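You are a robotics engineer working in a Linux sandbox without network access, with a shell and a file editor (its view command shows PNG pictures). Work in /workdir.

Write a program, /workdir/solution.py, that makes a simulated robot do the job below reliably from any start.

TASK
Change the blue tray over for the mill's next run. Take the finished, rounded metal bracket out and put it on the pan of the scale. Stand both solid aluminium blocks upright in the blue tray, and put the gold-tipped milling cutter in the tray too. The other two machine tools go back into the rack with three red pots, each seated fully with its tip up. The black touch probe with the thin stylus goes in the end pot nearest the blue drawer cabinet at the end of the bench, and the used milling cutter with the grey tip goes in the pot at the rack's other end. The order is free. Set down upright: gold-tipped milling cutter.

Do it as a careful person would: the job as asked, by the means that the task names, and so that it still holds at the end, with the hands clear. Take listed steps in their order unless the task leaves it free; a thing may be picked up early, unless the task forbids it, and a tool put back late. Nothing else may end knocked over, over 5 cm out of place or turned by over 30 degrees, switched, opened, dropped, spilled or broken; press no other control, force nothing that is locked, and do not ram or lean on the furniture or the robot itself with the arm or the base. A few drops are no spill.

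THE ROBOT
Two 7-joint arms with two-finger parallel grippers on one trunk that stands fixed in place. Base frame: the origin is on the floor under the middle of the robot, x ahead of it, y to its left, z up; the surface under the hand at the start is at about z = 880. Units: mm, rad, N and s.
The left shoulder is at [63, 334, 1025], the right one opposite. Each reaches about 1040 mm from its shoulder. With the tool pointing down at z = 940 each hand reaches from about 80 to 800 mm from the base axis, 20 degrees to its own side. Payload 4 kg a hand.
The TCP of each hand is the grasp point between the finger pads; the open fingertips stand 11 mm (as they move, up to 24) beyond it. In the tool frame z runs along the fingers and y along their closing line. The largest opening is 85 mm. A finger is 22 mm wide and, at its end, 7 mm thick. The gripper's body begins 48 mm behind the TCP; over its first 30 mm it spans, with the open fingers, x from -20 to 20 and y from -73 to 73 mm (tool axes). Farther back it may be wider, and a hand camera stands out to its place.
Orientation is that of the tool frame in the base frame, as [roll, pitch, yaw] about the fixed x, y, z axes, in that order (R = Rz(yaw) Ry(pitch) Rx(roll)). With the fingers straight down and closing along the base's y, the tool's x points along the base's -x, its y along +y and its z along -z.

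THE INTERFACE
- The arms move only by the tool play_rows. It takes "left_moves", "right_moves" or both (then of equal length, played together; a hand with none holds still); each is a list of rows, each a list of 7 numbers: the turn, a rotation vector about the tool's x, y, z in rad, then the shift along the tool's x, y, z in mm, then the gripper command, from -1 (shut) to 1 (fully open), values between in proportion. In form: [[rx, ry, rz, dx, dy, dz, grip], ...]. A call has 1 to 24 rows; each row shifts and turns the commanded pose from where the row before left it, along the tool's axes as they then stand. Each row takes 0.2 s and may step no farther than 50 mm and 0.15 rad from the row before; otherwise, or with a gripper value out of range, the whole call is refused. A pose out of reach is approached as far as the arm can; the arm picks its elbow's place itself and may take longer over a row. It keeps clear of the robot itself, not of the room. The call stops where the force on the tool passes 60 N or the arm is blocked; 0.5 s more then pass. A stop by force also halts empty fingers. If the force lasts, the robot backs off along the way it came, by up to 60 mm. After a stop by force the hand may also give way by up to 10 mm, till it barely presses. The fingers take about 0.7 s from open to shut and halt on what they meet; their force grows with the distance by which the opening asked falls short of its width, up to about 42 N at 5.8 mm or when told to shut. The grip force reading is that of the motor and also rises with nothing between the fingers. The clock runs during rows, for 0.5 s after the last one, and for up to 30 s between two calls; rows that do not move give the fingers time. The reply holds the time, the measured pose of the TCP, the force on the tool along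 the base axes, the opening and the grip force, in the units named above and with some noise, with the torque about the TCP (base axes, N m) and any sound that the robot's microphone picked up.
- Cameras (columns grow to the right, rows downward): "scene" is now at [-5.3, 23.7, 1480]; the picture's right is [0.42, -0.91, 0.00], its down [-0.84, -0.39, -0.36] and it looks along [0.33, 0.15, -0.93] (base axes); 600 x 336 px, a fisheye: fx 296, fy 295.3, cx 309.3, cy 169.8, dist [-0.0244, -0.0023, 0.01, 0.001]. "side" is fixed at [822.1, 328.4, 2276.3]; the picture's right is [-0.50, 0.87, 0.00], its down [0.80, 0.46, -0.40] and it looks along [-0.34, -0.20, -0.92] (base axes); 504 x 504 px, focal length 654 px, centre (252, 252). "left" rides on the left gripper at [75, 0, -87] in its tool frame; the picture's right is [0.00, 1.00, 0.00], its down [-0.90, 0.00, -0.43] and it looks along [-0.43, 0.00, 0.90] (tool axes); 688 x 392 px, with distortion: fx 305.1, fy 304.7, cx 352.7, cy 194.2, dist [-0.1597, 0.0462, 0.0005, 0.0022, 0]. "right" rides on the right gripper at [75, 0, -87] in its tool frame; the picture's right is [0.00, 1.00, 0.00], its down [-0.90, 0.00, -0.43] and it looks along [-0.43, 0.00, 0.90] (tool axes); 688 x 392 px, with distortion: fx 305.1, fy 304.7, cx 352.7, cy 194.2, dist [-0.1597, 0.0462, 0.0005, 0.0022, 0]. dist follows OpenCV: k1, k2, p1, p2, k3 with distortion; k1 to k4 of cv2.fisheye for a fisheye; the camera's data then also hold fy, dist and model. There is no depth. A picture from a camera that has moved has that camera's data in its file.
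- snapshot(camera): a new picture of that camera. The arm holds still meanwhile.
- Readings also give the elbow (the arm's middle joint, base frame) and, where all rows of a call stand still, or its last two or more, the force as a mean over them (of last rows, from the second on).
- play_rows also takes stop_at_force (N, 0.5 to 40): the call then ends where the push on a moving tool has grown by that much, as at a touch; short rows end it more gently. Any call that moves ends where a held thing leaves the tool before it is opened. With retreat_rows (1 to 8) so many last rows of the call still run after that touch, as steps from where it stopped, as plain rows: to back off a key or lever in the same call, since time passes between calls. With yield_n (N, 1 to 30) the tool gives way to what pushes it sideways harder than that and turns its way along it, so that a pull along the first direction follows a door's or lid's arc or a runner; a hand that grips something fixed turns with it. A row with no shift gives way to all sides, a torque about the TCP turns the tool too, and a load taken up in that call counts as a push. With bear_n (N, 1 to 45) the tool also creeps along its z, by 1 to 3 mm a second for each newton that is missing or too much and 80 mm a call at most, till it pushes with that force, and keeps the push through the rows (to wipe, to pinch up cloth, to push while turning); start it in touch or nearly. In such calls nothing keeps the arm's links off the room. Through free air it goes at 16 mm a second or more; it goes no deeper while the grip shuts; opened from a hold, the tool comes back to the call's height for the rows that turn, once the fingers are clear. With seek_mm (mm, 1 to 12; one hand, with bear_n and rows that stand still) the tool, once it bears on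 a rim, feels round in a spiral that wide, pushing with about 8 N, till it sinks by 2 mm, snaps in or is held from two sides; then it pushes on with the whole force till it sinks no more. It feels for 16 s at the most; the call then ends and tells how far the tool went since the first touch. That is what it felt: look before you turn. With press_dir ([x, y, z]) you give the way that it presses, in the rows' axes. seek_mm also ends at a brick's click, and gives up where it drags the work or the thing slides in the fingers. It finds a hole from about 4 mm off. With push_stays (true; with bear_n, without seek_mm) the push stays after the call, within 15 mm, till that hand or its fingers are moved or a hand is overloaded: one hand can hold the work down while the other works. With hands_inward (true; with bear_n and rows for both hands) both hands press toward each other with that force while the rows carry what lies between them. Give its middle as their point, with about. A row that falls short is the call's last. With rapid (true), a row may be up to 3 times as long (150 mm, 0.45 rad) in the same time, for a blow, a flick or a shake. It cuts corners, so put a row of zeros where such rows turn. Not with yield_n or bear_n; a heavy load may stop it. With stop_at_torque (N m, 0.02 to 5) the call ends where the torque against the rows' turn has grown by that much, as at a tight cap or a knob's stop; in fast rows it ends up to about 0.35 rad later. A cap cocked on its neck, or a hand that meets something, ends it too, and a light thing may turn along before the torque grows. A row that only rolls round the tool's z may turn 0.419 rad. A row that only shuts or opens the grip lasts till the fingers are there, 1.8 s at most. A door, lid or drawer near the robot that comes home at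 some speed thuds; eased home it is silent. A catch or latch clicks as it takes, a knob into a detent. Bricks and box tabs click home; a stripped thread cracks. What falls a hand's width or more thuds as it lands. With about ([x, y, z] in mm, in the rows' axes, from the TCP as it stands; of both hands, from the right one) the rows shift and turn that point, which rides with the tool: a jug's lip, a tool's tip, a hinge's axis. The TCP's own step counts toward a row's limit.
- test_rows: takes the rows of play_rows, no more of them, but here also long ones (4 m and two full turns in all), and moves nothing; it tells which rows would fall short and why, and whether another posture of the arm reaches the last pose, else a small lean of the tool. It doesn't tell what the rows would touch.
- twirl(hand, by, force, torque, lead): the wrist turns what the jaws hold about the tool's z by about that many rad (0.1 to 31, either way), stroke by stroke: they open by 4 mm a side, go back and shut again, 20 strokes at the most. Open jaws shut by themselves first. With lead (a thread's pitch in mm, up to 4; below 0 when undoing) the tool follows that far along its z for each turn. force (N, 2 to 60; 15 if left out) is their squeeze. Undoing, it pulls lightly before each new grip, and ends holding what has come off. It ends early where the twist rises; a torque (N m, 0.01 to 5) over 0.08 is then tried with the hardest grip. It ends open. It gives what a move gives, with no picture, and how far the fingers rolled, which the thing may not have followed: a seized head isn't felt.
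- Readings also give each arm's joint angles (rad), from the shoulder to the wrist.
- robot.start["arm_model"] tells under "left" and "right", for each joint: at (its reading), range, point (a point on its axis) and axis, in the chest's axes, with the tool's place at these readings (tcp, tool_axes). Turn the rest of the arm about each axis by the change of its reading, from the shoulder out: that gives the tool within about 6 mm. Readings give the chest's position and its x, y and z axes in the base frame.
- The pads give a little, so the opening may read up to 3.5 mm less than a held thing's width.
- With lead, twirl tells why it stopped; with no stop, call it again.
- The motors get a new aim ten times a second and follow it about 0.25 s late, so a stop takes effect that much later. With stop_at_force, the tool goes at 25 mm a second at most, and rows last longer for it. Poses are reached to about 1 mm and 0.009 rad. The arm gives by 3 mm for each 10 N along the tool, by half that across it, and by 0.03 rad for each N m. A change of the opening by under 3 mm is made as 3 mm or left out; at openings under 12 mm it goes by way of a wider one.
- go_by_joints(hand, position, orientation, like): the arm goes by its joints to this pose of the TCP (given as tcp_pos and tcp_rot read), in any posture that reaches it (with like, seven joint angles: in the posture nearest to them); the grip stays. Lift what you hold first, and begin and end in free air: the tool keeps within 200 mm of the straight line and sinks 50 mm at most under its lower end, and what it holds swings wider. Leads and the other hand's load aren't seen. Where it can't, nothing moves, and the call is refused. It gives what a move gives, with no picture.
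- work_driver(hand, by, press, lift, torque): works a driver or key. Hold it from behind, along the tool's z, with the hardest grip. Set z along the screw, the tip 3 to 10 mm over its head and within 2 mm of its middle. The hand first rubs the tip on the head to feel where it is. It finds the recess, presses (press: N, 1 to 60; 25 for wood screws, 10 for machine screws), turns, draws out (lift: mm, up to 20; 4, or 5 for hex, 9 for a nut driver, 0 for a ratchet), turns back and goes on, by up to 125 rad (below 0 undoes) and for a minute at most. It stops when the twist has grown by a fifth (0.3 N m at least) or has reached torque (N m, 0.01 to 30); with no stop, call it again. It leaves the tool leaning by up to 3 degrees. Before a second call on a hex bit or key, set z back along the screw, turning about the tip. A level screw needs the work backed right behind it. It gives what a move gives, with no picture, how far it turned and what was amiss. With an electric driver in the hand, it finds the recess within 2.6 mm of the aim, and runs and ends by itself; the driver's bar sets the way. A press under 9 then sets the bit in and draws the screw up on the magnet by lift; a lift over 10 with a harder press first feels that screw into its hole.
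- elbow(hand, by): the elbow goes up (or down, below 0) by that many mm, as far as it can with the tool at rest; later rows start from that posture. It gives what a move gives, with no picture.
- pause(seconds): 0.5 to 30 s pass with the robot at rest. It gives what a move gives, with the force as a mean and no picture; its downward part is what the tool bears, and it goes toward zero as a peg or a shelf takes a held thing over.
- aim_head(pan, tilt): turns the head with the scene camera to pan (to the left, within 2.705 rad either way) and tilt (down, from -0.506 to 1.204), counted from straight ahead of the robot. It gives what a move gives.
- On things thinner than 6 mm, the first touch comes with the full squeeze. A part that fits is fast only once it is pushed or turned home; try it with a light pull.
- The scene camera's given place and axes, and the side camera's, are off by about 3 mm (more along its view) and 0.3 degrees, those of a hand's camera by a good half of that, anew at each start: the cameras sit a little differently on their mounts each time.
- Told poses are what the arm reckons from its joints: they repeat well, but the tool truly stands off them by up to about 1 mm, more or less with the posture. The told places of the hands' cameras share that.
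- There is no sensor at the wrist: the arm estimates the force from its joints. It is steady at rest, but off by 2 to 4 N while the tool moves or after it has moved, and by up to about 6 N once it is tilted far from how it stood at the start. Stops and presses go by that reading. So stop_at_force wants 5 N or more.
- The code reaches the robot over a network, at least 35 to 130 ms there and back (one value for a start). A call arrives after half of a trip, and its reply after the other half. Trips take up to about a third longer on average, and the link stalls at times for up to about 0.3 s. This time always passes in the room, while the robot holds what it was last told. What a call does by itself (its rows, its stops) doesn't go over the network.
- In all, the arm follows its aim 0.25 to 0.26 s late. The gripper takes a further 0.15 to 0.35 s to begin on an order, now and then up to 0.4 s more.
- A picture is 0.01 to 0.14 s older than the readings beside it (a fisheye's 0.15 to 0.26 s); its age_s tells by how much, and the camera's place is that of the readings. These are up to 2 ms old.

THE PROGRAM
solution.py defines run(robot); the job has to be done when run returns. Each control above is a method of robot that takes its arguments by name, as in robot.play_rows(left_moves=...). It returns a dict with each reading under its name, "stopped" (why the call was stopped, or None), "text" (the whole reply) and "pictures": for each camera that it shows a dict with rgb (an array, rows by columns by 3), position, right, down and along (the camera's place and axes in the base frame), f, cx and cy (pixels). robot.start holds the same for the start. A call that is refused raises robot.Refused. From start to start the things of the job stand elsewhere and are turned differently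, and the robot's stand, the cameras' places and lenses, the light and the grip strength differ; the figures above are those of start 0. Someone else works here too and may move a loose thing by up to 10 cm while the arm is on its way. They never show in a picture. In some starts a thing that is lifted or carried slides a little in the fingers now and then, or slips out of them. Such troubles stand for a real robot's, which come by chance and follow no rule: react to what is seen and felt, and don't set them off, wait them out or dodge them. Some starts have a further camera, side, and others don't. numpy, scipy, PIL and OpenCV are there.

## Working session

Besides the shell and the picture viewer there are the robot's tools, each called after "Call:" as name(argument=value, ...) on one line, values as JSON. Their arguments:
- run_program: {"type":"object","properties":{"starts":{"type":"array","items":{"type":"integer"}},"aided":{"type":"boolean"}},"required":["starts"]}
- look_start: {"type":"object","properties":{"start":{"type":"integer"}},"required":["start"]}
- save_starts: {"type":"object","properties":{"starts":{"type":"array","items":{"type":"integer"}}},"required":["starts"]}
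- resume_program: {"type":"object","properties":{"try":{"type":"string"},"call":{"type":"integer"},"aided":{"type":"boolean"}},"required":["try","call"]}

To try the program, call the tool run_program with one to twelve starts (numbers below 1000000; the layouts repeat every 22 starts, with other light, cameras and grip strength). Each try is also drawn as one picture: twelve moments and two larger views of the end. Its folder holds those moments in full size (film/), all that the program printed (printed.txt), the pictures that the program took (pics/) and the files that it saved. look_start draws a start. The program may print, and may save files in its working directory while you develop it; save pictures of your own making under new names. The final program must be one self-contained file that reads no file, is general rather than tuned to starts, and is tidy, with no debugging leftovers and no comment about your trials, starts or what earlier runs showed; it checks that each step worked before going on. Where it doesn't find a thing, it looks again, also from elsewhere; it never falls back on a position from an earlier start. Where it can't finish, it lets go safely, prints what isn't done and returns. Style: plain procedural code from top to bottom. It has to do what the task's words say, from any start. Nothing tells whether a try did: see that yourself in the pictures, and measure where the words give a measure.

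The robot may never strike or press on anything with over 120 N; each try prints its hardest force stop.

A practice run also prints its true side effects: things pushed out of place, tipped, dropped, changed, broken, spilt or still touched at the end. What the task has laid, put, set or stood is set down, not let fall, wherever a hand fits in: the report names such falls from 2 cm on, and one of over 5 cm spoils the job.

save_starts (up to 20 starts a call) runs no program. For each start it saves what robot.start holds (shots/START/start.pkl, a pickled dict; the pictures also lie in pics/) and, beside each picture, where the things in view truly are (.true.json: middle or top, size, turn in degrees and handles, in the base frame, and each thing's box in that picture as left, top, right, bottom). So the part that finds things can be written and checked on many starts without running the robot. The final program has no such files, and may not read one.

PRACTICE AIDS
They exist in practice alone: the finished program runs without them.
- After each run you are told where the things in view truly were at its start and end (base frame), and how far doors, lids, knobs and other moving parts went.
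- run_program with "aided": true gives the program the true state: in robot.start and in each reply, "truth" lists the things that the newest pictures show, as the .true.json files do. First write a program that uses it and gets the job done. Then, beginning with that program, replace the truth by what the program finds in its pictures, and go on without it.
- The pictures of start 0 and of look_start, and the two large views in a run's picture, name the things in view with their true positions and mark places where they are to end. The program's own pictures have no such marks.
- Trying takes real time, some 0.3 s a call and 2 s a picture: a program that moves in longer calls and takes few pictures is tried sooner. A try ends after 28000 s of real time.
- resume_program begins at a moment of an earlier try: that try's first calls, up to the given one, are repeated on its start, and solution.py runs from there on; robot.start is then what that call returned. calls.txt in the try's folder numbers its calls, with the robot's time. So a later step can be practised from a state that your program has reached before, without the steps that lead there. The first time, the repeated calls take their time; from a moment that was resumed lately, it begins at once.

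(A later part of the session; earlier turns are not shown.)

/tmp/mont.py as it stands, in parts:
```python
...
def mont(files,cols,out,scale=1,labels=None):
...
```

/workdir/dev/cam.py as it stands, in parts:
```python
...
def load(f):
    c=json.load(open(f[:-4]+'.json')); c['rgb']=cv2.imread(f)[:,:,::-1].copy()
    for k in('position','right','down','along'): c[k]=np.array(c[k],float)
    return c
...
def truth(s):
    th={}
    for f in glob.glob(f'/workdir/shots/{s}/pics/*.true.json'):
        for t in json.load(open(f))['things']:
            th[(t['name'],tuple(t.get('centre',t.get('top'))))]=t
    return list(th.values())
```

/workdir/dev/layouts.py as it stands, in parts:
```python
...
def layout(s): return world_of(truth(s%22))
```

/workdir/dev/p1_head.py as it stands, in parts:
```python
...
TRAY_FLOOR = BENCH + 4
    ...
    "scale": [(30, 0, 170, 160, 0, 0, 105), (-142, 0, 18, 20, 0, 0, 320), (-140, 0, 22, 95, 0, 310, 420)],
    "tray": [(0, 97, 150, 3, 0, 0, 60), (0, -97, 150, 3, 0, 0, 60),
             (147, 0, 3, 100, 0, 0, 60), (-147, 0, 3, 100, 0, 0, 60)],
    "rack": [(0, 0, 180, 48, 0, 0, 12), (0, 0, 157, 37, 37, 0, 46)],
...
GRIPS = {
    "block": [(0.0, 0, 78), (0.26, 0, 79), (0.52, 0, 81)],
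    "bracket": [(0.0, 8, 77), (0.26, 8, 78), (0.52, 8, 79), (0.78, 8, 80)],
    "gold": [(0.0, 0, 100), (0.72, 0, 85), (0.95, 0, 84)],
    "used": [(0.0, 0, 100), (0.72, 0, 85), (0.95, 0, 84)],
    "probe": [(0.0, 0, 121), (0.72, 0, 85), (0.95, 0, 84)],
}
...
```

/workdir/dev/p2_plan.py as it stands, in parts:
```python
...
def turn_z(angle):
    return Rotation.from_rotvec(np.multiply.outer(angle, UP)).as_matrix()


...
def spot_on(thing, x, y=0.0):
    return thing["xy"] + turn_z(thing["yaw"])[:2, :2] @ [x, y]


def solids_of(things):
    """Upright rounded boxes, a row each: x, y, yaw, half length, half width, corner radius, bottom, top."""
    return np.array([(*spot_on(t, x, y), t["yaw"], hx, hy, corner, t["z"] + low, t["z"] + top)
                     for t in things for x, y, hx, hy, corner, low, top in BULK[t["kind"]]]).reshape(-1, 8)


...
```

```bash
cd /workdir; cat dev/p4_move.py; cat dev/aid1.py; cat dev/layouts.py; cat dev/cam.py; cat /tmp/mont.py; cat /tmp/t1.py; cat /tmp/g5.py
```

```text
# ---------------------------------------------------------------- moving

now = {}
arms = {}
grip_order = {hand: 1.0 for hand in HANDS}


def command(control, **arguments):
    now.update(control(**arguments))
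    return now["stopped"]


def pose_of(hand):
    return np.array(now[hand + "_tcp_pos"], float), Rotation.from_euler("xyz", now[hand + "_tcp_rot"]).as_matrix()


def posture_of(hand):
    return np.array(now[hand + "_joint angles"], float)


def glide(robot, hand, place, tool=None, step=30.0, **stops):
    """Go straight to the pose, easing in and out. Gives the reason if the move was stopped."""
    start, axes = pose_of(hand)
    shift = place - start
    turn = np.zeros(3) if tool is None else Rotation.from_matrix(axes.T @ tool).as_rotvec()
    length = max(np.linalg.norm(shift) / step, np.linalg.norm(turn) / 0.12, 1.0)
    calls = int(np.ceil(length / 20))
    count = int(np.ceil(length / calls)) + (0 if stops or length < 1.5 else 2)
    weights = np.minimum(np.minimum(np.arange(1, count + 1), np.arange(count, 0, -1)), 1 if stops else 3)
    weights = weights / weights.sum() / calls
    for _ in range(calls):
        rows = []
        for weight in weights:
            rows.append([*(weight * turn).tolist(), *(weight * shift @ axes).tolist(), grip_order[hand]])
            axes = axes @ Rotation.from_rotvec(weight * turn).as_matrix()
        if command(robot.play_rows, **{hand + "_moves": rows}, **stops):
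            return now["stopped"]
    return None


def set_opening(robot, hand, opening):
    grip_order[hand] = float(np.clip(opening / 42.5 - 1, -1, 1))
    command(robot.play_rows, **{hand + "_moves": [[0, 0, 0, 0, 0, 0, grip_order[hand]]] * 3})
    return now[hand + "_gripper_width"]


def go_by_joints(robot, hand, end, solids):
    """Take the empty hand to the posture on a clear path, in pieces short enough to stay near a straight line."""
    arm = arms[hand]
    path = plan_joint_path(arm, posture_of(hand), end, solids)
    if path is None:
        return False
    for a, b in zip(path, path[1:]):
        pieces = int(np.ceil(np.abs(b - a)[:6].max() / 0.7))
        postures = np.linspace(a, b, max(pieces, 1) + 1)[1:]
        for posture, place, tool in zip(postures, *frames(arm, postures)[2:]):
            try:
                if command(robot.go_by_joints, hand=hand, position=place.tolist(), like=posture.tolist(),
                           orientation=Rotation.from_matrix(tool).as_euler("xyz").tolist()):
                    return False
            except robot.Refused as refusal:
                print("A move was refused:", refusal)
                return False
            log('gj', hand, len(path), posture, 'dq', posture_of(hand) - posture, now['time'])
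    return True

import pickle
np.set_printoptions(precision=2, suppress=True, linewidth=200)
def log(*a): print(*a)
DATA=[]
def tw(tr,W):
    N=world_of(tr)
    for k,t in N.items():
        if k[:5]=='block':
            old=[b for b in('block1','block2') if b in W]
            d=[np.linalg.norm(W[b]['xy']-t['xy']) for b in old]
            k=old[int(np.argmin(d))] if d and (min(d)<110 or len(old)==2) else f'block{len(old)+1}'
        if k in W and np.linalg.norm(W[k]['xy']-t['xy'])>3: print('   moved',k,W[k]['xy'],t['xy'])
        W[k]=t
def snap(robot,cam,tag):
    r=robot.snapshot(camera=cam); DATA.append(dict(tag=tag,cam=cam,now={k:v for k,v in now.items() if k not in('pictures','text')},pic=r['pictures'][cam],truth=r.get('truth')))
    return r.get('truth')
def show(tr,name):
    key={'bracket':'milled bracket','block':'aluminium','gold':'gold','used':'used','probe':'touch'}[name.rstrip('12')]
    print('   truth',[(t['centre'],t['yaw'],t['tilt'],t['foot_top_z']) for t in tr if t['name'].startswith(key)])
def st(h,tag): print('  ',tag,round(now['time'],1),pose_of(h)[0],'F',now[h+'_force'],'T',now[h+'_torque'],'w',now[h+'_gripper_width'],now[h+'_grip_force'],now['stopped'],[l for l in now['text'].split('\n') if 'sound' in l or 'heard' in l])
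def goals(W,n):
    if n=='bracket': return [dict(xy=spot_on(W['scale'],x,y),z=PAN,yaw=0,period=np.pi/6,cost=abs(y)/30+abs(x)/20) for x,y in [(0,0),(0,-65),(30,-65),(-25,-65)]]
    if n[:5]=='block': return [dict(xy=spot_on(W['tray'],x),z=TRAY_FLOOR,yaw=W['tray']['yaw']+np.pi/2,period=np.pi,cost=0) for x in (-90,90) if not any(np.linalg.norm(W[b]['xy']-spot_on(W['tray'],x))<50 for b in('block1','block2'))]
    if n=='gold': return [dict(xy=spot_on(W['tray'],0),z=TRAY_FLOOR,yaw=0,period=np.pi/6,cost=0)]
    return [dict(xy=spot_on(W['rack'],-120 if n=='probe' else 120),z=POT_FLOOR,yaw=0,period=np.pi/6,cost=0)]
def run(robot):
    try: job(robot)
    finally: pickle.dump(DATA,open('data.pkl','wb'))
def job(robot):
    now.update(robot.start); W={}; tw(now['truth'],W); park={}
    for h,s in zip(HANDS,(1,-1)):
        arms[h]=make_arm(robot.start,h)
        park[h]=postures_for(arms[h],np.array([[110,s*600,1230.]]),hand_axes(np.pi)[None],(0,))[1][0]
    def sol(h,skip=None):
        o=HANDS[h=='left']; return np.vstack([solids_of([t for k,t in W.items() if k!=skip]),HEAD_MAST,arm_solids(arms[o],park[o])])
    for pan in (0.7,0.0):
        command(robot.aim_head,pan=pan,tilt=0.9); tw(snap(robot,'scene','first'),W)
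    for h in HANDS: print(go_by_joints(robot,h,park[h],sol(h)))
    for pan in (0.6,-0.3,0.1):
        command(robot.aim_head,pan=pan,tilt=0.9); tw(snap(robot,'scene','parked'),W)
    last=None
    for n in ['bracket','block1','block2','gold','used','probe']:
        wid={'bra':18,'blo':70}.get(n[:3],42)
        plans=[(p,h) for h in HANDS for p in plan_transfer(arms[h],W[n],goals(W,n),sol(h,n),wid)[:1]]
        if not plans: print('NO PLAN',n); continue
        p,h=max(plans,key=lambda a:a[0]['merit']); print('==',n,h,p)
        if last and last!=h: go_by_joints(robot,last,park[last],sol(last))
        last=h
        if not go_by_joints(robot,h,p['posture'],sol(h)): print('NO PATH'); continue
        old=W[n]['xy'].copy(); tr=snap(robot,h,'above '+n); tw(tr,W); show(tr,n)
        P,T,_=grips_on(W[n]); place,tool=P[p['grip']],T[p['grip']]
        glide(robot,h,place-STANDOFF*tool[:,2],tool); glide(robot,h,place-50*tool[:,2],tool); glide(robot,h,place,tool,stop_at_force=10); st(h,'down'); glide(robot,h,place,tool); st(h,'down2')
        snap(robot,h,'at '+n)
        set_opening(robot,h,0); st(h,'shut'); show(snap(robot,h,'shut '+n),n)
        r=p['route']; off=pose_of(h)[0]-[*W[n]['xy'],W[n]['z']]; tool=pose_of(h)[1]
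        glide(robot,h,np.r_[W[n]['xy'],r[4]]+off,tool,step=15); st(h,'lift'); show(snap(robot,h,'lift '+n),n)
        for xy,t in((r[:2],r[6]/2),(r[2:4],r[6])):
            glide(robot,h,np.r_[xy,r[4]]+turn_z(t)@off,turn_z(t)@tool); st(h,'carry')
        show(snap(robot,h,'over '+n),n)
        end=np.r_[r[2:4],r[5]]+turn_z(r[6])@off; tool=turn_z(r[6])@tool
        glide(robot,h,end+UP*(45 if n in('used','probe') else 20),tool,step=15); st(h,'near'); show(snap(robot,h,'near '+n),n)
        glide(robot,h,end-UP*15,tool,step=2.5,stop_at_force=7); st(h,'touch'); print('   end',end); show(snap(robot,h,'touch '+n),n)
        set_opening(robot,h,wid+24); st(h,'open')
        glide(robot,h,pose_of(h)[0]-STANDOFF*tool[:,2]); set_opening(robot,h,85)
        W[n].update(xy=r[2:4],z=r[5]); tr=snap(robot,h,'after '+n); show(tr,n); tw(tr,W)
    go_by_joints(robot,last,park[last],sol(last)); snap(robot,'scene','end')
import sys; sys.path.insert(0,'/workdir/dev')
import numpy as np
from cam import truth
def world_of(tr):
    W={}; nb=0; pots={}
    for t in tr:
        n=t['name']; p=np.array(t.get('centre',t.get('top'))[:2],float); y=np.radians(t.get('yaw',0)); z=t.get('foot_top_z',[880])[0]
        def put(k,kind,yaw): W[k]=dict(kind=kind,xy=p,yaw=yaw,z=float(z))
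        if n=='milled bracket': put('bracket','bracket',y-np.pi)
        elif n=='aluminium block': nb+=1; put(f'block{nb}','block',y)
        elif n=='parts scale pan': put('scale','scale',y-np.pi/2)
        elif n=='parts tray': W['tray']=dict(kind='tray',xy=p,yaw=y,z=880.)
        elif n=='touch probe': put('probe','probe',0)
        elif n=='used milling cutter': put('used','used',0)
        elif n=='gold-tipped milling cutter': put('gold','gold',0)
        elif 'rack pot' in n: pots[n[0]]=p
    if len(pots)==2: W['rack']=dict(kind='rack',xy=(pots['l']+pots['r'])/2,yaw=np.pi/2,z=880.)
    if 'tray' not in W and 'bracket' in W: W['tray']=dict(kind='tray',xy=W['bracket']['xy'].copy(),yaw=np.radians(92),z=880.)
    return W
def layout(s): return world_of(truth(s%22))
import numpy as np, cv2, json, glob, pickle, sys
sys.path.insert(0,'/tmp')
from mont import mont
def load(f):
    c=json.load(open(f[:-4]+'.json')); c['rgb']=cv2.imread(f)[:,:,::-1].copy()
    for k in('position','right','down','along'): c[k]=np.array(c[k],float)
    return c
def proj(c,P):
    Q=(np.asarray(P,float)-c['position'])@np.array([c['right'],c['down'],c['along']]).T
    z=np.maximum(Q[...,2],1e-3); x=Q[...,0]/z; y=Q[...,1]/z
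    r2=x*x+y*y; d=c.get('dist')
    if c.get('model')=='fisheye':
        r=np.sqrt(r2)+1e-9; t=np.arctan(r); t2=t*t
        s=t*(1+t2*(d[0]+t2*(d[1]+t2*(d[2]+t2*d[3]))))/r; x=x*s;y=y*s
    elif d is not None:
        s=1+r2*(d[0]+r2*(d[1]+r2*d[4]))
        x,y=x*s+2*d[2]*x*y+d[3]*(r2+2*x*x), y*s+d[2]*(r2+2*y*y)+2*d[3]*x*y
    return np.stack([c['f']*x+c['cx'],c.get('fy',c['f'])*y+c['cy']],-1)
def plane(c,o,u,v,ur,vr,res,grid=10,lab=50):
    U,V=np.meshgrid(np.arange(ur[0],ur[1],res),np.arange(vr[1],vr[0],-res))
    P=np.array(o,float)+U[...,None]*np.array(u,float)+V[...,None]*np.array(v,float)
    q=proj(c,P).astype(np.float32)
    im=cv2.remap(c['rgb'][:,:,::-1].copy(),q[...,0],q[...,1],cv2.INTER_CUBIC)
    if grid:
        for a in range(int(np.ceil(ur[0]/grid))*grid,int(ur[1]),grid):
            for b in range(int(np.ceil(vr[0]/grid))*grid,int(vr[1]),grid):
                p=(int(round((a-ur[0])/res)),int(round((vr[1]-b)/res)))
                cv2.circle(im,p,2 if a%lab==0 and b%lab==0 else 0,(0,255,0),-1)
        for a in range(int(np.ceil(ur[0]/lab))*lab,int(ur[1]),lab): cv2.putText(im,str(a),(int((a-ur[0])/res)-8,im.shape[0]-3),0,.4,(0,255,255))
        for b in range(int(np.ceil(vr[0]/lab))*lab,int(vr[1]),lab): cv2.putText(im,str(b),(0,int((vr[1]-b)/res)+4),0,.4,(0,255,255))
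    return im
def truth(s):
    th={}
    for f in glob.glob(f'/workdir/shots/{s}/pics/*.true.json'):
        for t in json.load(open(f))['things']:
            th[(t['name'],tuple(t.get('centre',t.get('top'))))]=t
    return list(th.values())
import cv2,numpy as np,sys
def mont(files,cols,out,scale=1,labels=None):
    ims=[cv2.imread(f) if isinstance(f,str) else f for f in files]
    h=max(i.shape[0] for i in ims); w=max(i.shape[1] for i in ims)
    rows=(len(ims)+cols-1)//cols
    M=np.zeros((rows*h,cols*w,3),np.uint8)
    for k,i in enumerate(ims):
        i=i.copy()
        if labels: cv2.putText(i,str(labels[k]),(4,16),0,0.55,(0,255,255),2)
        M[k//cols*h:k//cols*h+i.shape[0],k%cols*w:k%cols*w+i.shape[1]]=i
    if scale!=1: M=cv2.resize(M,None,fx=scale,fy=scale,interpolation=cv2.INTER_CUBIC if scale>1 else cv2.INTER_AREA)
    cv2.imwrite(out,M)
if __name__=='__main__':
    mont([f'shots/{s}/pics/000_side.png' for s in range(12)],4,'/tmp/v/side0.png',labels=range(12))
    mont([f'shots/{s}/pics/000_scene.png' for s in range(12)],3,'/tmp/v/scene0.png',labels=range(12))
import sys,time,pickle; sys.path.insert(0,'/workdir/dev')
exec(open('/workdir/dev/p1_head.py').read()+open('/workdir/dev/p2_plan.py').read())
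from layouts import layout
np.set_printoptions(precision=2,suppress=True,linewidth=200)
st=pickle.load(open('/workdir/shots/0/start.pkl','rb'))
arms={h:make_arm(st,h) for h in HANDS}
park={}
for h,s in zip(HANDS,(1,-1)):
    n,q=postures_for(arms[h],np.array([[110,s*600,1230.]]),hand_axes(s*1.4)[None],(0,)); print(h,q); park[h]=q[0]
def goals(W,n):
    if n=='bracket': return [dict(xy=spot_on(W['scale'],x,y),z=PAN,yaw=0,period=np.pi/6,cost=abs(y)/30+abs(x)/20) for x,y in [(0,0),(0,-65),(30,-65),(-25,-65)]]
    if n[:5]=='block': return [dict(xy=spot_on(W['tray'],x),z=TRAY_FLOOR,yaw=W['tray']['yaw']+np.pi/2,period=np.pi,cost=0) for x in (-90,90) if not any(np.linalg.norm(W[b]['xy']-spot_on(W['tray'],x))<50 for b in('block1','block2'))]
    if n=='gold': return [dict(xy=spot_on(W['tray'],0),z=TRAY_FLOOR,yaw=0,period=np.pi/6,cost=0)]
    return [dict(xy=spot_on(W['rack'],-120 if n=='probe' else 120),z=POT_FLOOR,yaw=0,period=np.pi/6,cost=0)]
print(strain(arms['right'],np.array([[0.88,0.83,0,0.87,0,1.45,2.26]]),18.5)*35)
for s in range(22):
    W=layout(s); out=[]; t0=time.time()
    for n in ['bracket','block1','block2','gold','used','probe']:
        best=None
        for h in HANDS:
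            o=HANDS[h=='left']
            sol=np.vstack([solids_of([t for k,t in W.items() if k!=n]),HEAD_MAST,arm_solids(arms[o],park[o])])
            p=plan_transfer(arms[h],W[n],goals(W,n),sol,{'bra':18,'blo':70}.get(n[:3],42))
            if p and(best is None or p[0]['merit']>best[1]['merit']): best=(h,p[0])
        if best:
            h,p=best; nh=12 if n in TOOLS else 2
            out.append(f"{n[:2]} {h[0]} l{GRIPS[W[n]['kind']][p['grip']//nh][0]} m{p['merit']:.0f}")
            r=p['route']; W[n].update(xy=r[2:4],z=r[5],yaw=W[n]['yaw']+r[6])
        else:
            out.append(n[:2]+' NONE'); g=goals(W,n)[0]; W[n].update(xy=g['xy'],z=g['z'],yaw=g['yaw'])
    print(s,' | '.join(out),f'{time.time()-t0:.0f}s',flush=True)
import sys; sys.path.insert(0,'/workdir/dev')
from cam import *
from layouts import layout
import numpy as np
def prep(c):
    L=np.log(cv2.GaussianBlur(c['rgb'].astype(np.float32),(0,0),0.7)+20)
    gx=cv2.Sobel(L,-1,1,0)/8; gy=cv2.Sobel(L,-1,0,1)/8
    a=(gx*gx).sum(2);b=(gy*gy).sum(2);d=2*(gx*gy).sum(2)
    n=cv2.dilate(a+b,np.ones((5,5)))+0.04**2
    return np.dstack([(a-b)/n,d/n]).astype(np.float32)
def sc(c,T,P,D):
    q=proj(c,P); t=proj(c,P+D)-q; ang=2*np.arctan2(t[...,0],-t[...,1])
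    sh=q.shape[:-1]; q=q.reshape(-1,sh[-1],2).astype(np.float32)
    v=cv2.remap(T,q[...,0],q[...,1],cv2.INTER_LINEAR).reshape(*sh,2)
    return (v[...,0]*np.cos(ang)+v[...,1]*np.sin(ang)).mean(-1)
Rr,Zz=np.meshgrid(np.arange(0,45,.5),np.arange(160,-5,-.5))
H={k:0 for k in('used','probe','gold','pot')}; N=dict(H)
U,Z2=np.meshgrid(np.arange(-30,15,.5),np.arange(160,-5,-.5))
G={k:0 for k in('tray','bracket','scale')}
for s in range(40):
    W=layout(s)
    for cam in('left','right'):
        c=load(f'/workdir/shots/{s}/pics/000_{cam}.png'); T=prep(c)
        for k in H:
            xy=W[k]['xy'] if k!='pot' else W['rack']['xy']+[0,120]
            z=W[k]['z'] if k!='pot' else 880
            q=proj(c,[*xy,z+70])
            if not(30<q[0]<660 and 25<q[1]<340) or (q[1]>230 and abs(q[0]-352)>85): continue
            a0=np.arctan2(*(c['position'][:2]-xy)[::-1]); a=a0+np.linspace(-1.7,1.7,24) if k!='pot' else np.linspace(0,6.28,24)
            P=np.stack([xy[0]+Rr[...,None]*np.cos(a),xy[1]+Rr[...,None]*np.sin(a),z+Zz[...,None]+0*a],-1)
            H[k]=H[k]+sc(c,T,P,np.stack([-np.sin(a),np.cos(a),0*a],-1)); N[k]+=1
        for k,(hx,hy) in dict(tray=(150,100),bracket=(64,34.5),scale=(115,153)).items():
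            t=W[k]; R=np.array([[np.cos(t['yaw']),-np.sin(t['yaw']),0],[np.sin(t['yaw']),np.cos(t['yaw']),0],[0,0,1]])
            l=np.linspace(-.8,.8,6); o=np.ones(6)
            b=np.r_[np.c_[hx*l,hy*o],np.c_[hx*l,-hy*o],np.c_[hx*o,hy*l],np.c_[-hx*o,hy*l]]; n=np.repeat([[0,1],[0,-1],[1,0],[-1,0]],6,0)
            P=np.concatenate([b+U[...,None,None]*n,(t['z']+Z2)[...,None,None]+np.zeros((24,1))],-1)@R.T+[*t['xy'],0]
            G[k]=G[k]+sc(c,T,P,np.c_[-n[:,1],n[:,0],0*n[:,0]]@R.T)
from scipy.ndimage import maximum_filter
ims=[]
for k,h in list(H.items())+list(G.items()):
    X=Rr if k in H else U; h=h/(N[k] if k in H else 80)
    m=np.argwhere((h==maximum_filter(h,7))&(h>0.4*h.max())); m=sorted(m,key=lambda i:-h[tuple(i)])[:7]
    print(k,N.get(k),[(float(X[tuple(i)]),float(Zz[tuple(i)]),round(float(h[tuple(i)]),2)) for i in m])
```

View /workdir/start0/pics/000_side.png

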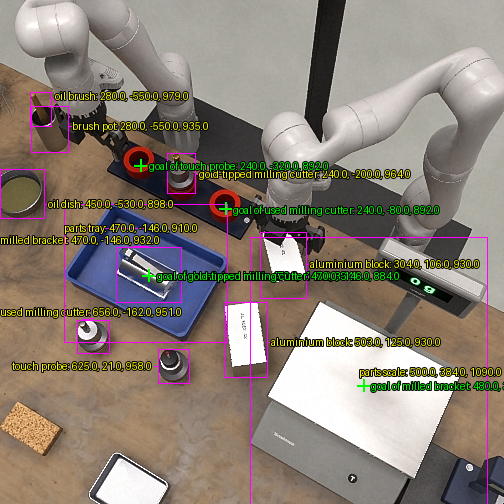

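```bash
cd /workdir; ls runs; ls runs/006_start1 runs/006_start1/pics | head -70; python3 -c "
import pickle
D=pickle.load(open('runs/006_start1/data.pkl','rb'))
for i,d in enumerate(D): print(i,d['tag'],d['cam'],d['pic'].keys() if i==0 else '')
print(D[3]['truth'][:3])
"
```

```text
002_start1
004_start0
005_start3
006_start1
007_start1
008_start1
009_start1
010_start1
runs/006_start1:
calls.txt
data.pkl
film
film.png
pics
printed.txt
solution.py

runs/006_start1/pics:
000_left.json
000_left.png
000_right.json
000_right.png
000_scene.json
000_scene.png
000_side.json
000_side.png
002_scene.json
002_scene.png
004_scene.json
004_scene.png
017_scene.json
017_scene.png
019_scene.json
019_scene.png
021_scene.json
021_scene.png
028_left.json
028_left.png
034_left.json
034_left.png
036_left.json
036_left.png
039_left.json
039_left.png
043_left.json
043_left.png
045_left.json
045_left.png
047_left.json
047_left.png
052_left.json
052_left.png
062_right.json
062_right.png
068_right.json
068_right.png
070_right.json
070_right.png
073_right.json
073_right.png
076_right.json
076_right.png
079_right.json
079_right.png
081_right.json
081_right.png
086_right.json
086_right.png
090_right.json
090_right.png
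095_right.json
095_right.png
098_right.json
098_right.png
100_right.json
100_right.png
103_right.json
103_right.png
0 first scene dict_keys(['position', 'right', 'down', 'along', 'f', 'cx', 'cy', 'fy', 'dist', 'model', 'age_s', 'rgb'])
1 first scene 
2 parked scene 
3 parked scene 
4 parked scene 
5 above bracket left 
6 at bracket left 
7 shut bracket left 
8 lift bracket left 
9 over bracket left 
10 near bracket left 
11 touch bracket left 
12 after bracket left 
13 above block1 right 
14 at block1 right 
15 shut block1 right 
16 lift block1 right 
17 over block1 right 
18 near block1 right 
19 touch block1 right 
20 after block1 right 
21 above block2 right 
22 at block2 right 
23 shut block2 right 
24 lift block2 right 
25 over block2 right 
26 near block2 right 
27 touch block2 right 
28 after block2 right 
29 above gold left 
30 at gold left 
31 shut gold left 
32 lift gold left 
33 over gold left 
34 near gold left 
35 touch gold left 
36 after gold left 
37 above used left 
38 at used left 
39 shut used left 
40 lift used left 
41 over used left 
42 near used left 
43 touch used left 
44 after used left 
45 above probe right 
46 at probe right 
47 shut probe right 
48 lift probe right 
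49 over probe right 
50 near probe right 
51 touch probe right 
52 after probe right 
53 end scene 
[{'name': 'milled bracket', 'centre': [470.0, -83.0, 932.0], 'size': [128.0, 69.0, 97.0], 'yaw': 90.0, 'tilt': 0, 'foot_top_z': [884.0, 981.0]}, {'name': 'parts scale pan', 'top': [480.0, 447.0, 985.0], 'size': [296.0, 220.0], 'yaw': 90.0}, {'name': 'aluminium block', 'centre': [214.0, 128.0, 930.0], 'size': [130.0, 70.0, 100.0], 'yaw': -85.0, 'tilt': 0, 'foot_top_z': [880.0, 980.0]}]
```

```bash
cd /workdir; mkdir -p /tmp/v; python3 -c "
import pickle,sys
sys.path.insert(0,'/tmp')
from mont import mont
D=pickle.load(open('runs/006_start1/data.pkl','rb'))
I=[2,4,5,8,13,18,29,32,34,37,40,42]
mont([D[i]['pic']['rgb'][:,:,::-1].copy() for i in I],3,'/tmp/v/a.png',labels=[D[i]['tag'] for i in I])
"
```

```text
(no output)
```

View /tmp/v/a.png

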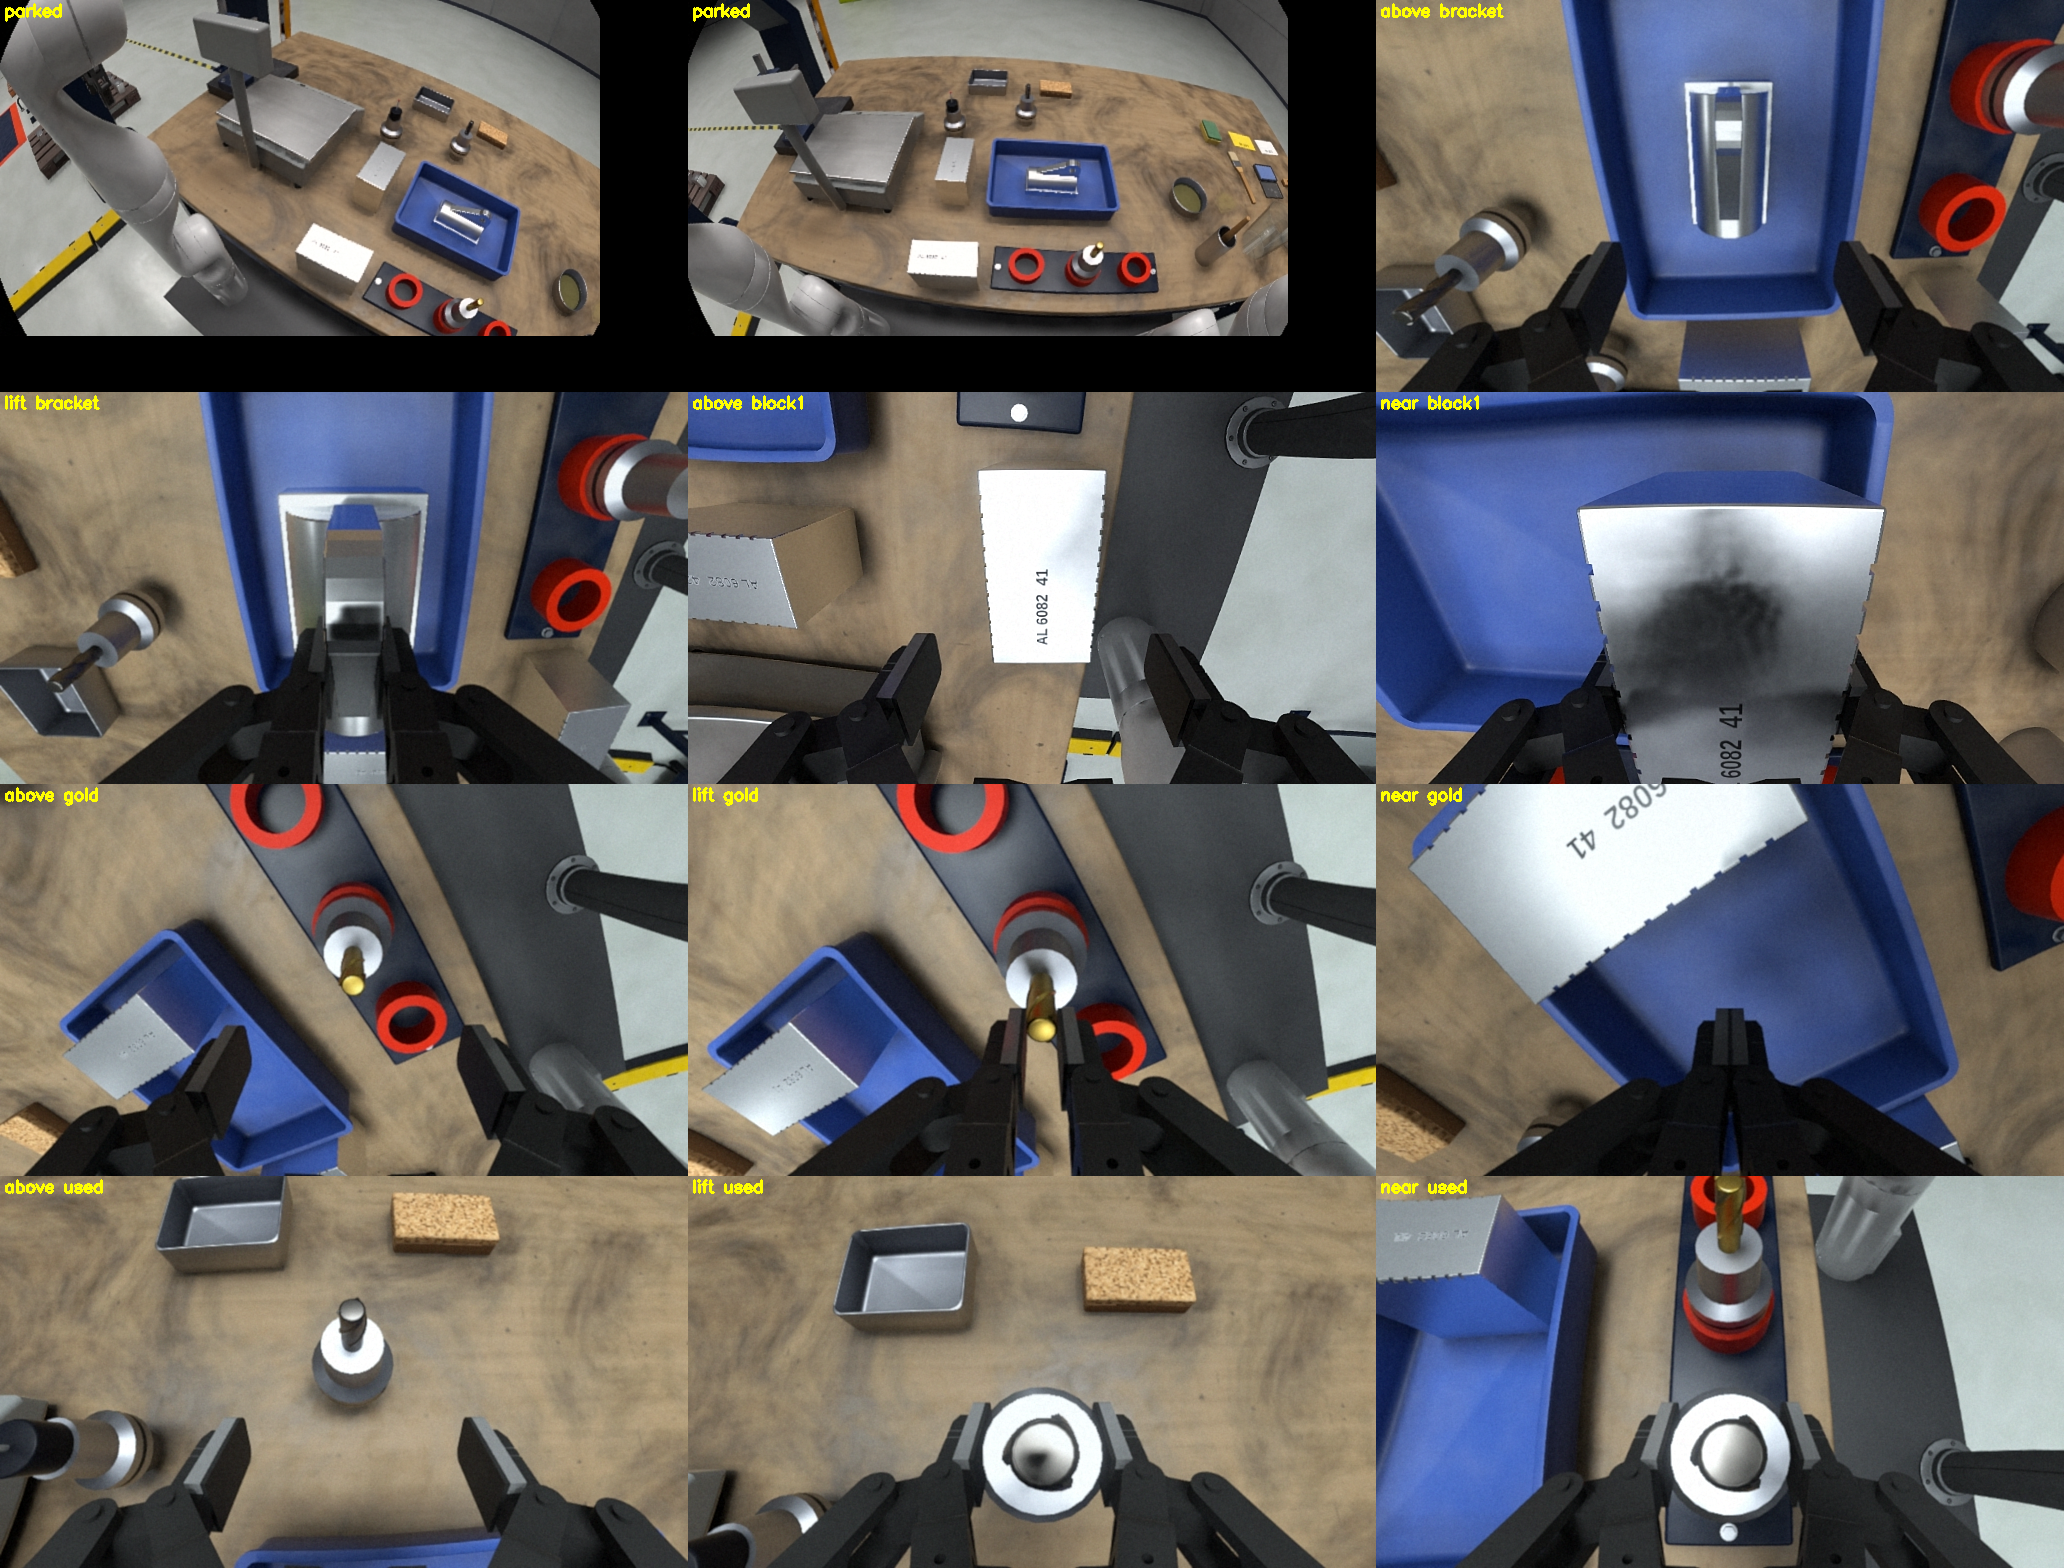

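```bash
cd /workdir; python3 - <<'E'
import re
p='dev/p1_head.py'; s=open(p).read()
s=s.replace('''    "tray": [(0, 97, 150, 3, 0, 0, 60), (0, -97, 150, 3, 0, 0, 60),
             (147, 0, 3, 100, 0, 0, 60), (-147, 0, 3, 100, 0, 0, 60)],''','''    "tray": [(0, 100, 154, 4, 0, 0, 60), (0, -100, 154, 4, 0, 0, 60),
             (150, 0, 4, 104, 0, 0, 60), (-150, 0, 4, 104, 0, 0, 60)],''')
s=s.replace('''"block": [(0.0, 0, 78), (0.26, 0, 79), (0.52, 0, 81)],''','''"block": [(0.0, 0, 78), (0.26, 0, 79), (0.52, 0, 81), (0.68, 0, 86)],''')
s=s.replace('''    "gold": [(0.0, 0, 100), (0.72, 0, 85), (0.95, 0, 84)],
    "used": [(0.0, 0, 100), (0.72, 0, 85), (0.95, 0, 84)],
    "probe": [(0.0, 0, 121), (0.72, 0, 85), (0.95, 0, 84)],''','''    "gold": [(0.0, 0, 100), (0.35, 0, 97), (0.62, 0, 85), (0.78, 0, 84), (0.95, 0, 84)],
    "used": [(0.0, 0, 100), (0.35, 0, 97), (0.62, 0, 85), (0.78, 0, 84), (0.95, 0, 84)],
    "probe": [(0.0, 0, 121), (0.62, 0, 85), (0.78, 0, 84), (0.95, 0, 84)],''')
open(p,'w').write(s)
p='/tmp/t1.py'; s=open(p).read()
s=s.replace("xy=spot_on(W['tray'],x),z=TRAY_FLOOR,yaw=W['tray']['yaw']+np.pi/2,period=np.pi,cost=0) for x in (-90,90) if","xy=spot_on(W['tray'],x,v),z=TRAY_FLOOR,yaw=W['tray']['yaw']+np.pi/2,period=np.pi,cost=abs(v)/4) for x in (-92,92) for v in (0,-14,14) if")
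s=s.replace("return [dict(xy=spot_on(W['tray'],0),z=TRAY_FLOOR,yaw=0,period=np.pi/6,cost=0)]","return [dict(xy=spot_on(W['tray'],0,v),z=TRAY_FLOOR,yaw=0,period=np.pi/6,cost=abs(v)/20) for v in (0,-40,40)]")
s=s.replace("['bracket','block1','block2','gold','used','probe']","['bracket','block1','block2','used','probe','gold']")
open(p,'w').write(s)
E
time python3 /tmp/t1.py
```

```text
left [[-1.39 -0.06  0.01  1.32  0.    1.88 -0.01]]
right [[-1.39 -0.06  0.    1.33  0.    1.88 -0.01]]
[35.65]
0 br l l0.26 m23 | bl r l0.0 m15 | bl l l0.0 m13 | us r l0.35 m22 | pr r l0.62 m17 | go r l0.0 m27 11s
1 br l l0.0 m27 | bl r l0.0 m13 | bl l l0.0 m16 | us l l0.62 m17 | pr l l0.62 m17 | go l l0.0 m27 10s
2 br l l0.52 m6 | bl r l0.0 m15 | bl l l0.68 m10 | us r l0.78 m17 | pr r l0.62 m18 | go r l0.0 m26 8s
3 br l l0.0 m25 | bl l l0.0 m14 | bl l l0.26 m3 | us l l0.62 m16 | pr r l0.62 m17 | go l l0.0 m27 13s
4 br NONE | bl l l0.68 m-22 | bl NONE | us NONE | pr l l0.62 m16 | go r l0.35 m16 12s
5 br l l0.52 m10 | bl l l0.68 m7 | bl r l0.0 m12 | us l l0.62 m11 | pr l l0.62 m17 | go r l0.0 m26 9s
6 br l l0.0 m26 | bl r l0.0 m13 | bl l l0.0 m15 | us r l0.35 m21 | pr r l0.62 m18 | go r l0.0 m27 12s
7 br l l0.0 m25 | bl l l0.0 m13 | bl l l0.26 m6 | us l l0.62 m15 | pr l l0.62 m15 | go l l0.0 m27 9s
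8 br l l0.26 m22 | bl r l0.0 m13 | bl r l0.26 m8 | us r l0.62 m15 | pr r l0.62 m17 | go r l0.0 m27 12s
9 br l l0.52 m12 | bl r l0.0 m14 | bl r l0.26 m-8 | us r l0.35 m21 | pr r l0.62 m18 | go r l0.0 m28 11s
10 br l l0.52 m15 | bl r l0.0 m12 | bl NONE | us NONE | pr l l0.62 m16 | go r l0.0 m28 8s
11 br l l0.26 m23 | bl l l0.0 m9 | bl r l0.52 m4 | us r l0.62 m14 | pr l l0.62 m17 | go r l0.0 m27 10s
12 br l l0.26 m23 | bl r l0.0 m10 | bl l l0.0 m12 | us l l0.62 m16 | pr l l0.62 m17 | go r l0.0 m28 12s
13 br r l0.52 m6 | bl r l0.0 m13 | bl r l0.68 m11 | us r l0.62 m14 | pr r l0.78 m6 | go r l0.0 m28 7s
14 br NONE | bl r l0.68 m8 | bl r l0.52 m-17 | us NONE | pr NONE | go r l0.35 m15 11s
15 br l l0.26 m23 | bl r l0.0 m12 | bl r l0.68 m8 | us r l0.35 m22 | pr l l0.62 m17 | go r l0.0 m28 12s
16 br l l0.0 m21 | bl l l0.26 m4 | bl NONE | us l l0.78 m13 | pr l l0.62 m-10 | go r l0.0 m28 7s
17 br r l0.52 m-15 | bl r l0.0 m14 | bl r l0.0 m14 | us r l0.62 m14 | pr r l0.62 m18 | go r l0.0 m28 9s
18 br l l0.26 m20 | bl l l0.68 m8 | bl r l0.68 m0 | us l l0.62 m16 | pr l l0.62 m17 | go r l0.0 m28 11s
19 br l l0.0 m27 | bl l l0.68 m9 | bl r l0.68 m9 | us r l0.62 m15 | pr l l0.62 m17 | go l l0.0 m27 11s
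20 br l l0.26 m22 | bl l l0.0 m11 | bl r l0.68 m8 | us l l0.35 m21 | pr r l0.62 m17 | go l l0.0 m27 15s
21 br r l0.52 m-19 | bl r l0.68 m0 | bl r l0.26 m-0 | us NONE | pr r l0.78 m-5 | go r l0.0 m26 7s
real	3m46.993s
user	3m43.625s
sys	0m0.570s
```

```bash
cd /workdir; cat > /tmp/drawlay.py <<'E'
import sys; sys.path.insert(0,'/workdir/dev')
exec(open('/workdir/dev/p1_head.py').read()+open('/workdir/dev/p2_plan.py').read())
from layouts import layout
from cam import truth, mont
def draw(W,tr=None,k=0.32):
    im=np.full((int(1200*k),int(1700*k),3),255,np.uint8)
    def px(x,y): return (int((900-y)*k),int((1150-x)*k))
    for n,t in W.items():
        for s in solids_of([t]):
            x,y,yaw,hx,hy,c=s[:6]
            P=[np.array([x,y])+turn_z(yaw)[:2,:2]@[a*hx,b*hy] for a,b in((1,1),(1,-1),(-1,-1),(-1,1))]
            col={'block':(0,0,0),'used':(90,90,90),'probe':(200,0,200),'gold':(0,180,220),'tray':(255,0,0),'rack':(0,0,255)}.get(t['kind'],(0,140,0))
            if c==hx: cv2.circle(im,px(x,y),int(hx*k),col,1)
            else: cv2.polylines(im,[np.array([px(*p) for p in P])],True,col,1)
    if tr:
        for t in tr:
            if any(w in t['name'] for w in('bracket','alumin','scale','tray','probe','cutter','rack')): continue
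            p=t.get('centre',t.get('top')); sz=t.get('size',[40,40]); yaw=np.radians(t.get('yaw',0))
            P=[np.array(p[:2])+turn_z(yaw)[:2,:2]@[a*sz[0]/2,b*sz[1]/2] for a,b in((1,1),(1,-1),(-1,-1),(-1,1))]
            cv2.polylines(im,[np.array([px(*q) for q in P])],True,(160,200,160),1); cv2.putText(im,t['name'][:6],px(*p[:2]),0,.3,(0,100,0))
    for s in(1,-1): cv2.circle(im,px(63,s*334),5,(0,0,0),-1)
    return im
if __name__=='__main__':
    S=[int(a) for a in sys.argv[1:]]
    mont([draw(layout(s),truth(s)) for s in S],3,'/tmp/v/lay.png',labels=S)
E
python3 /tmp/drawlay.py 4 10 14 16 21 17 9 2 13
```

```text
(no output)
```

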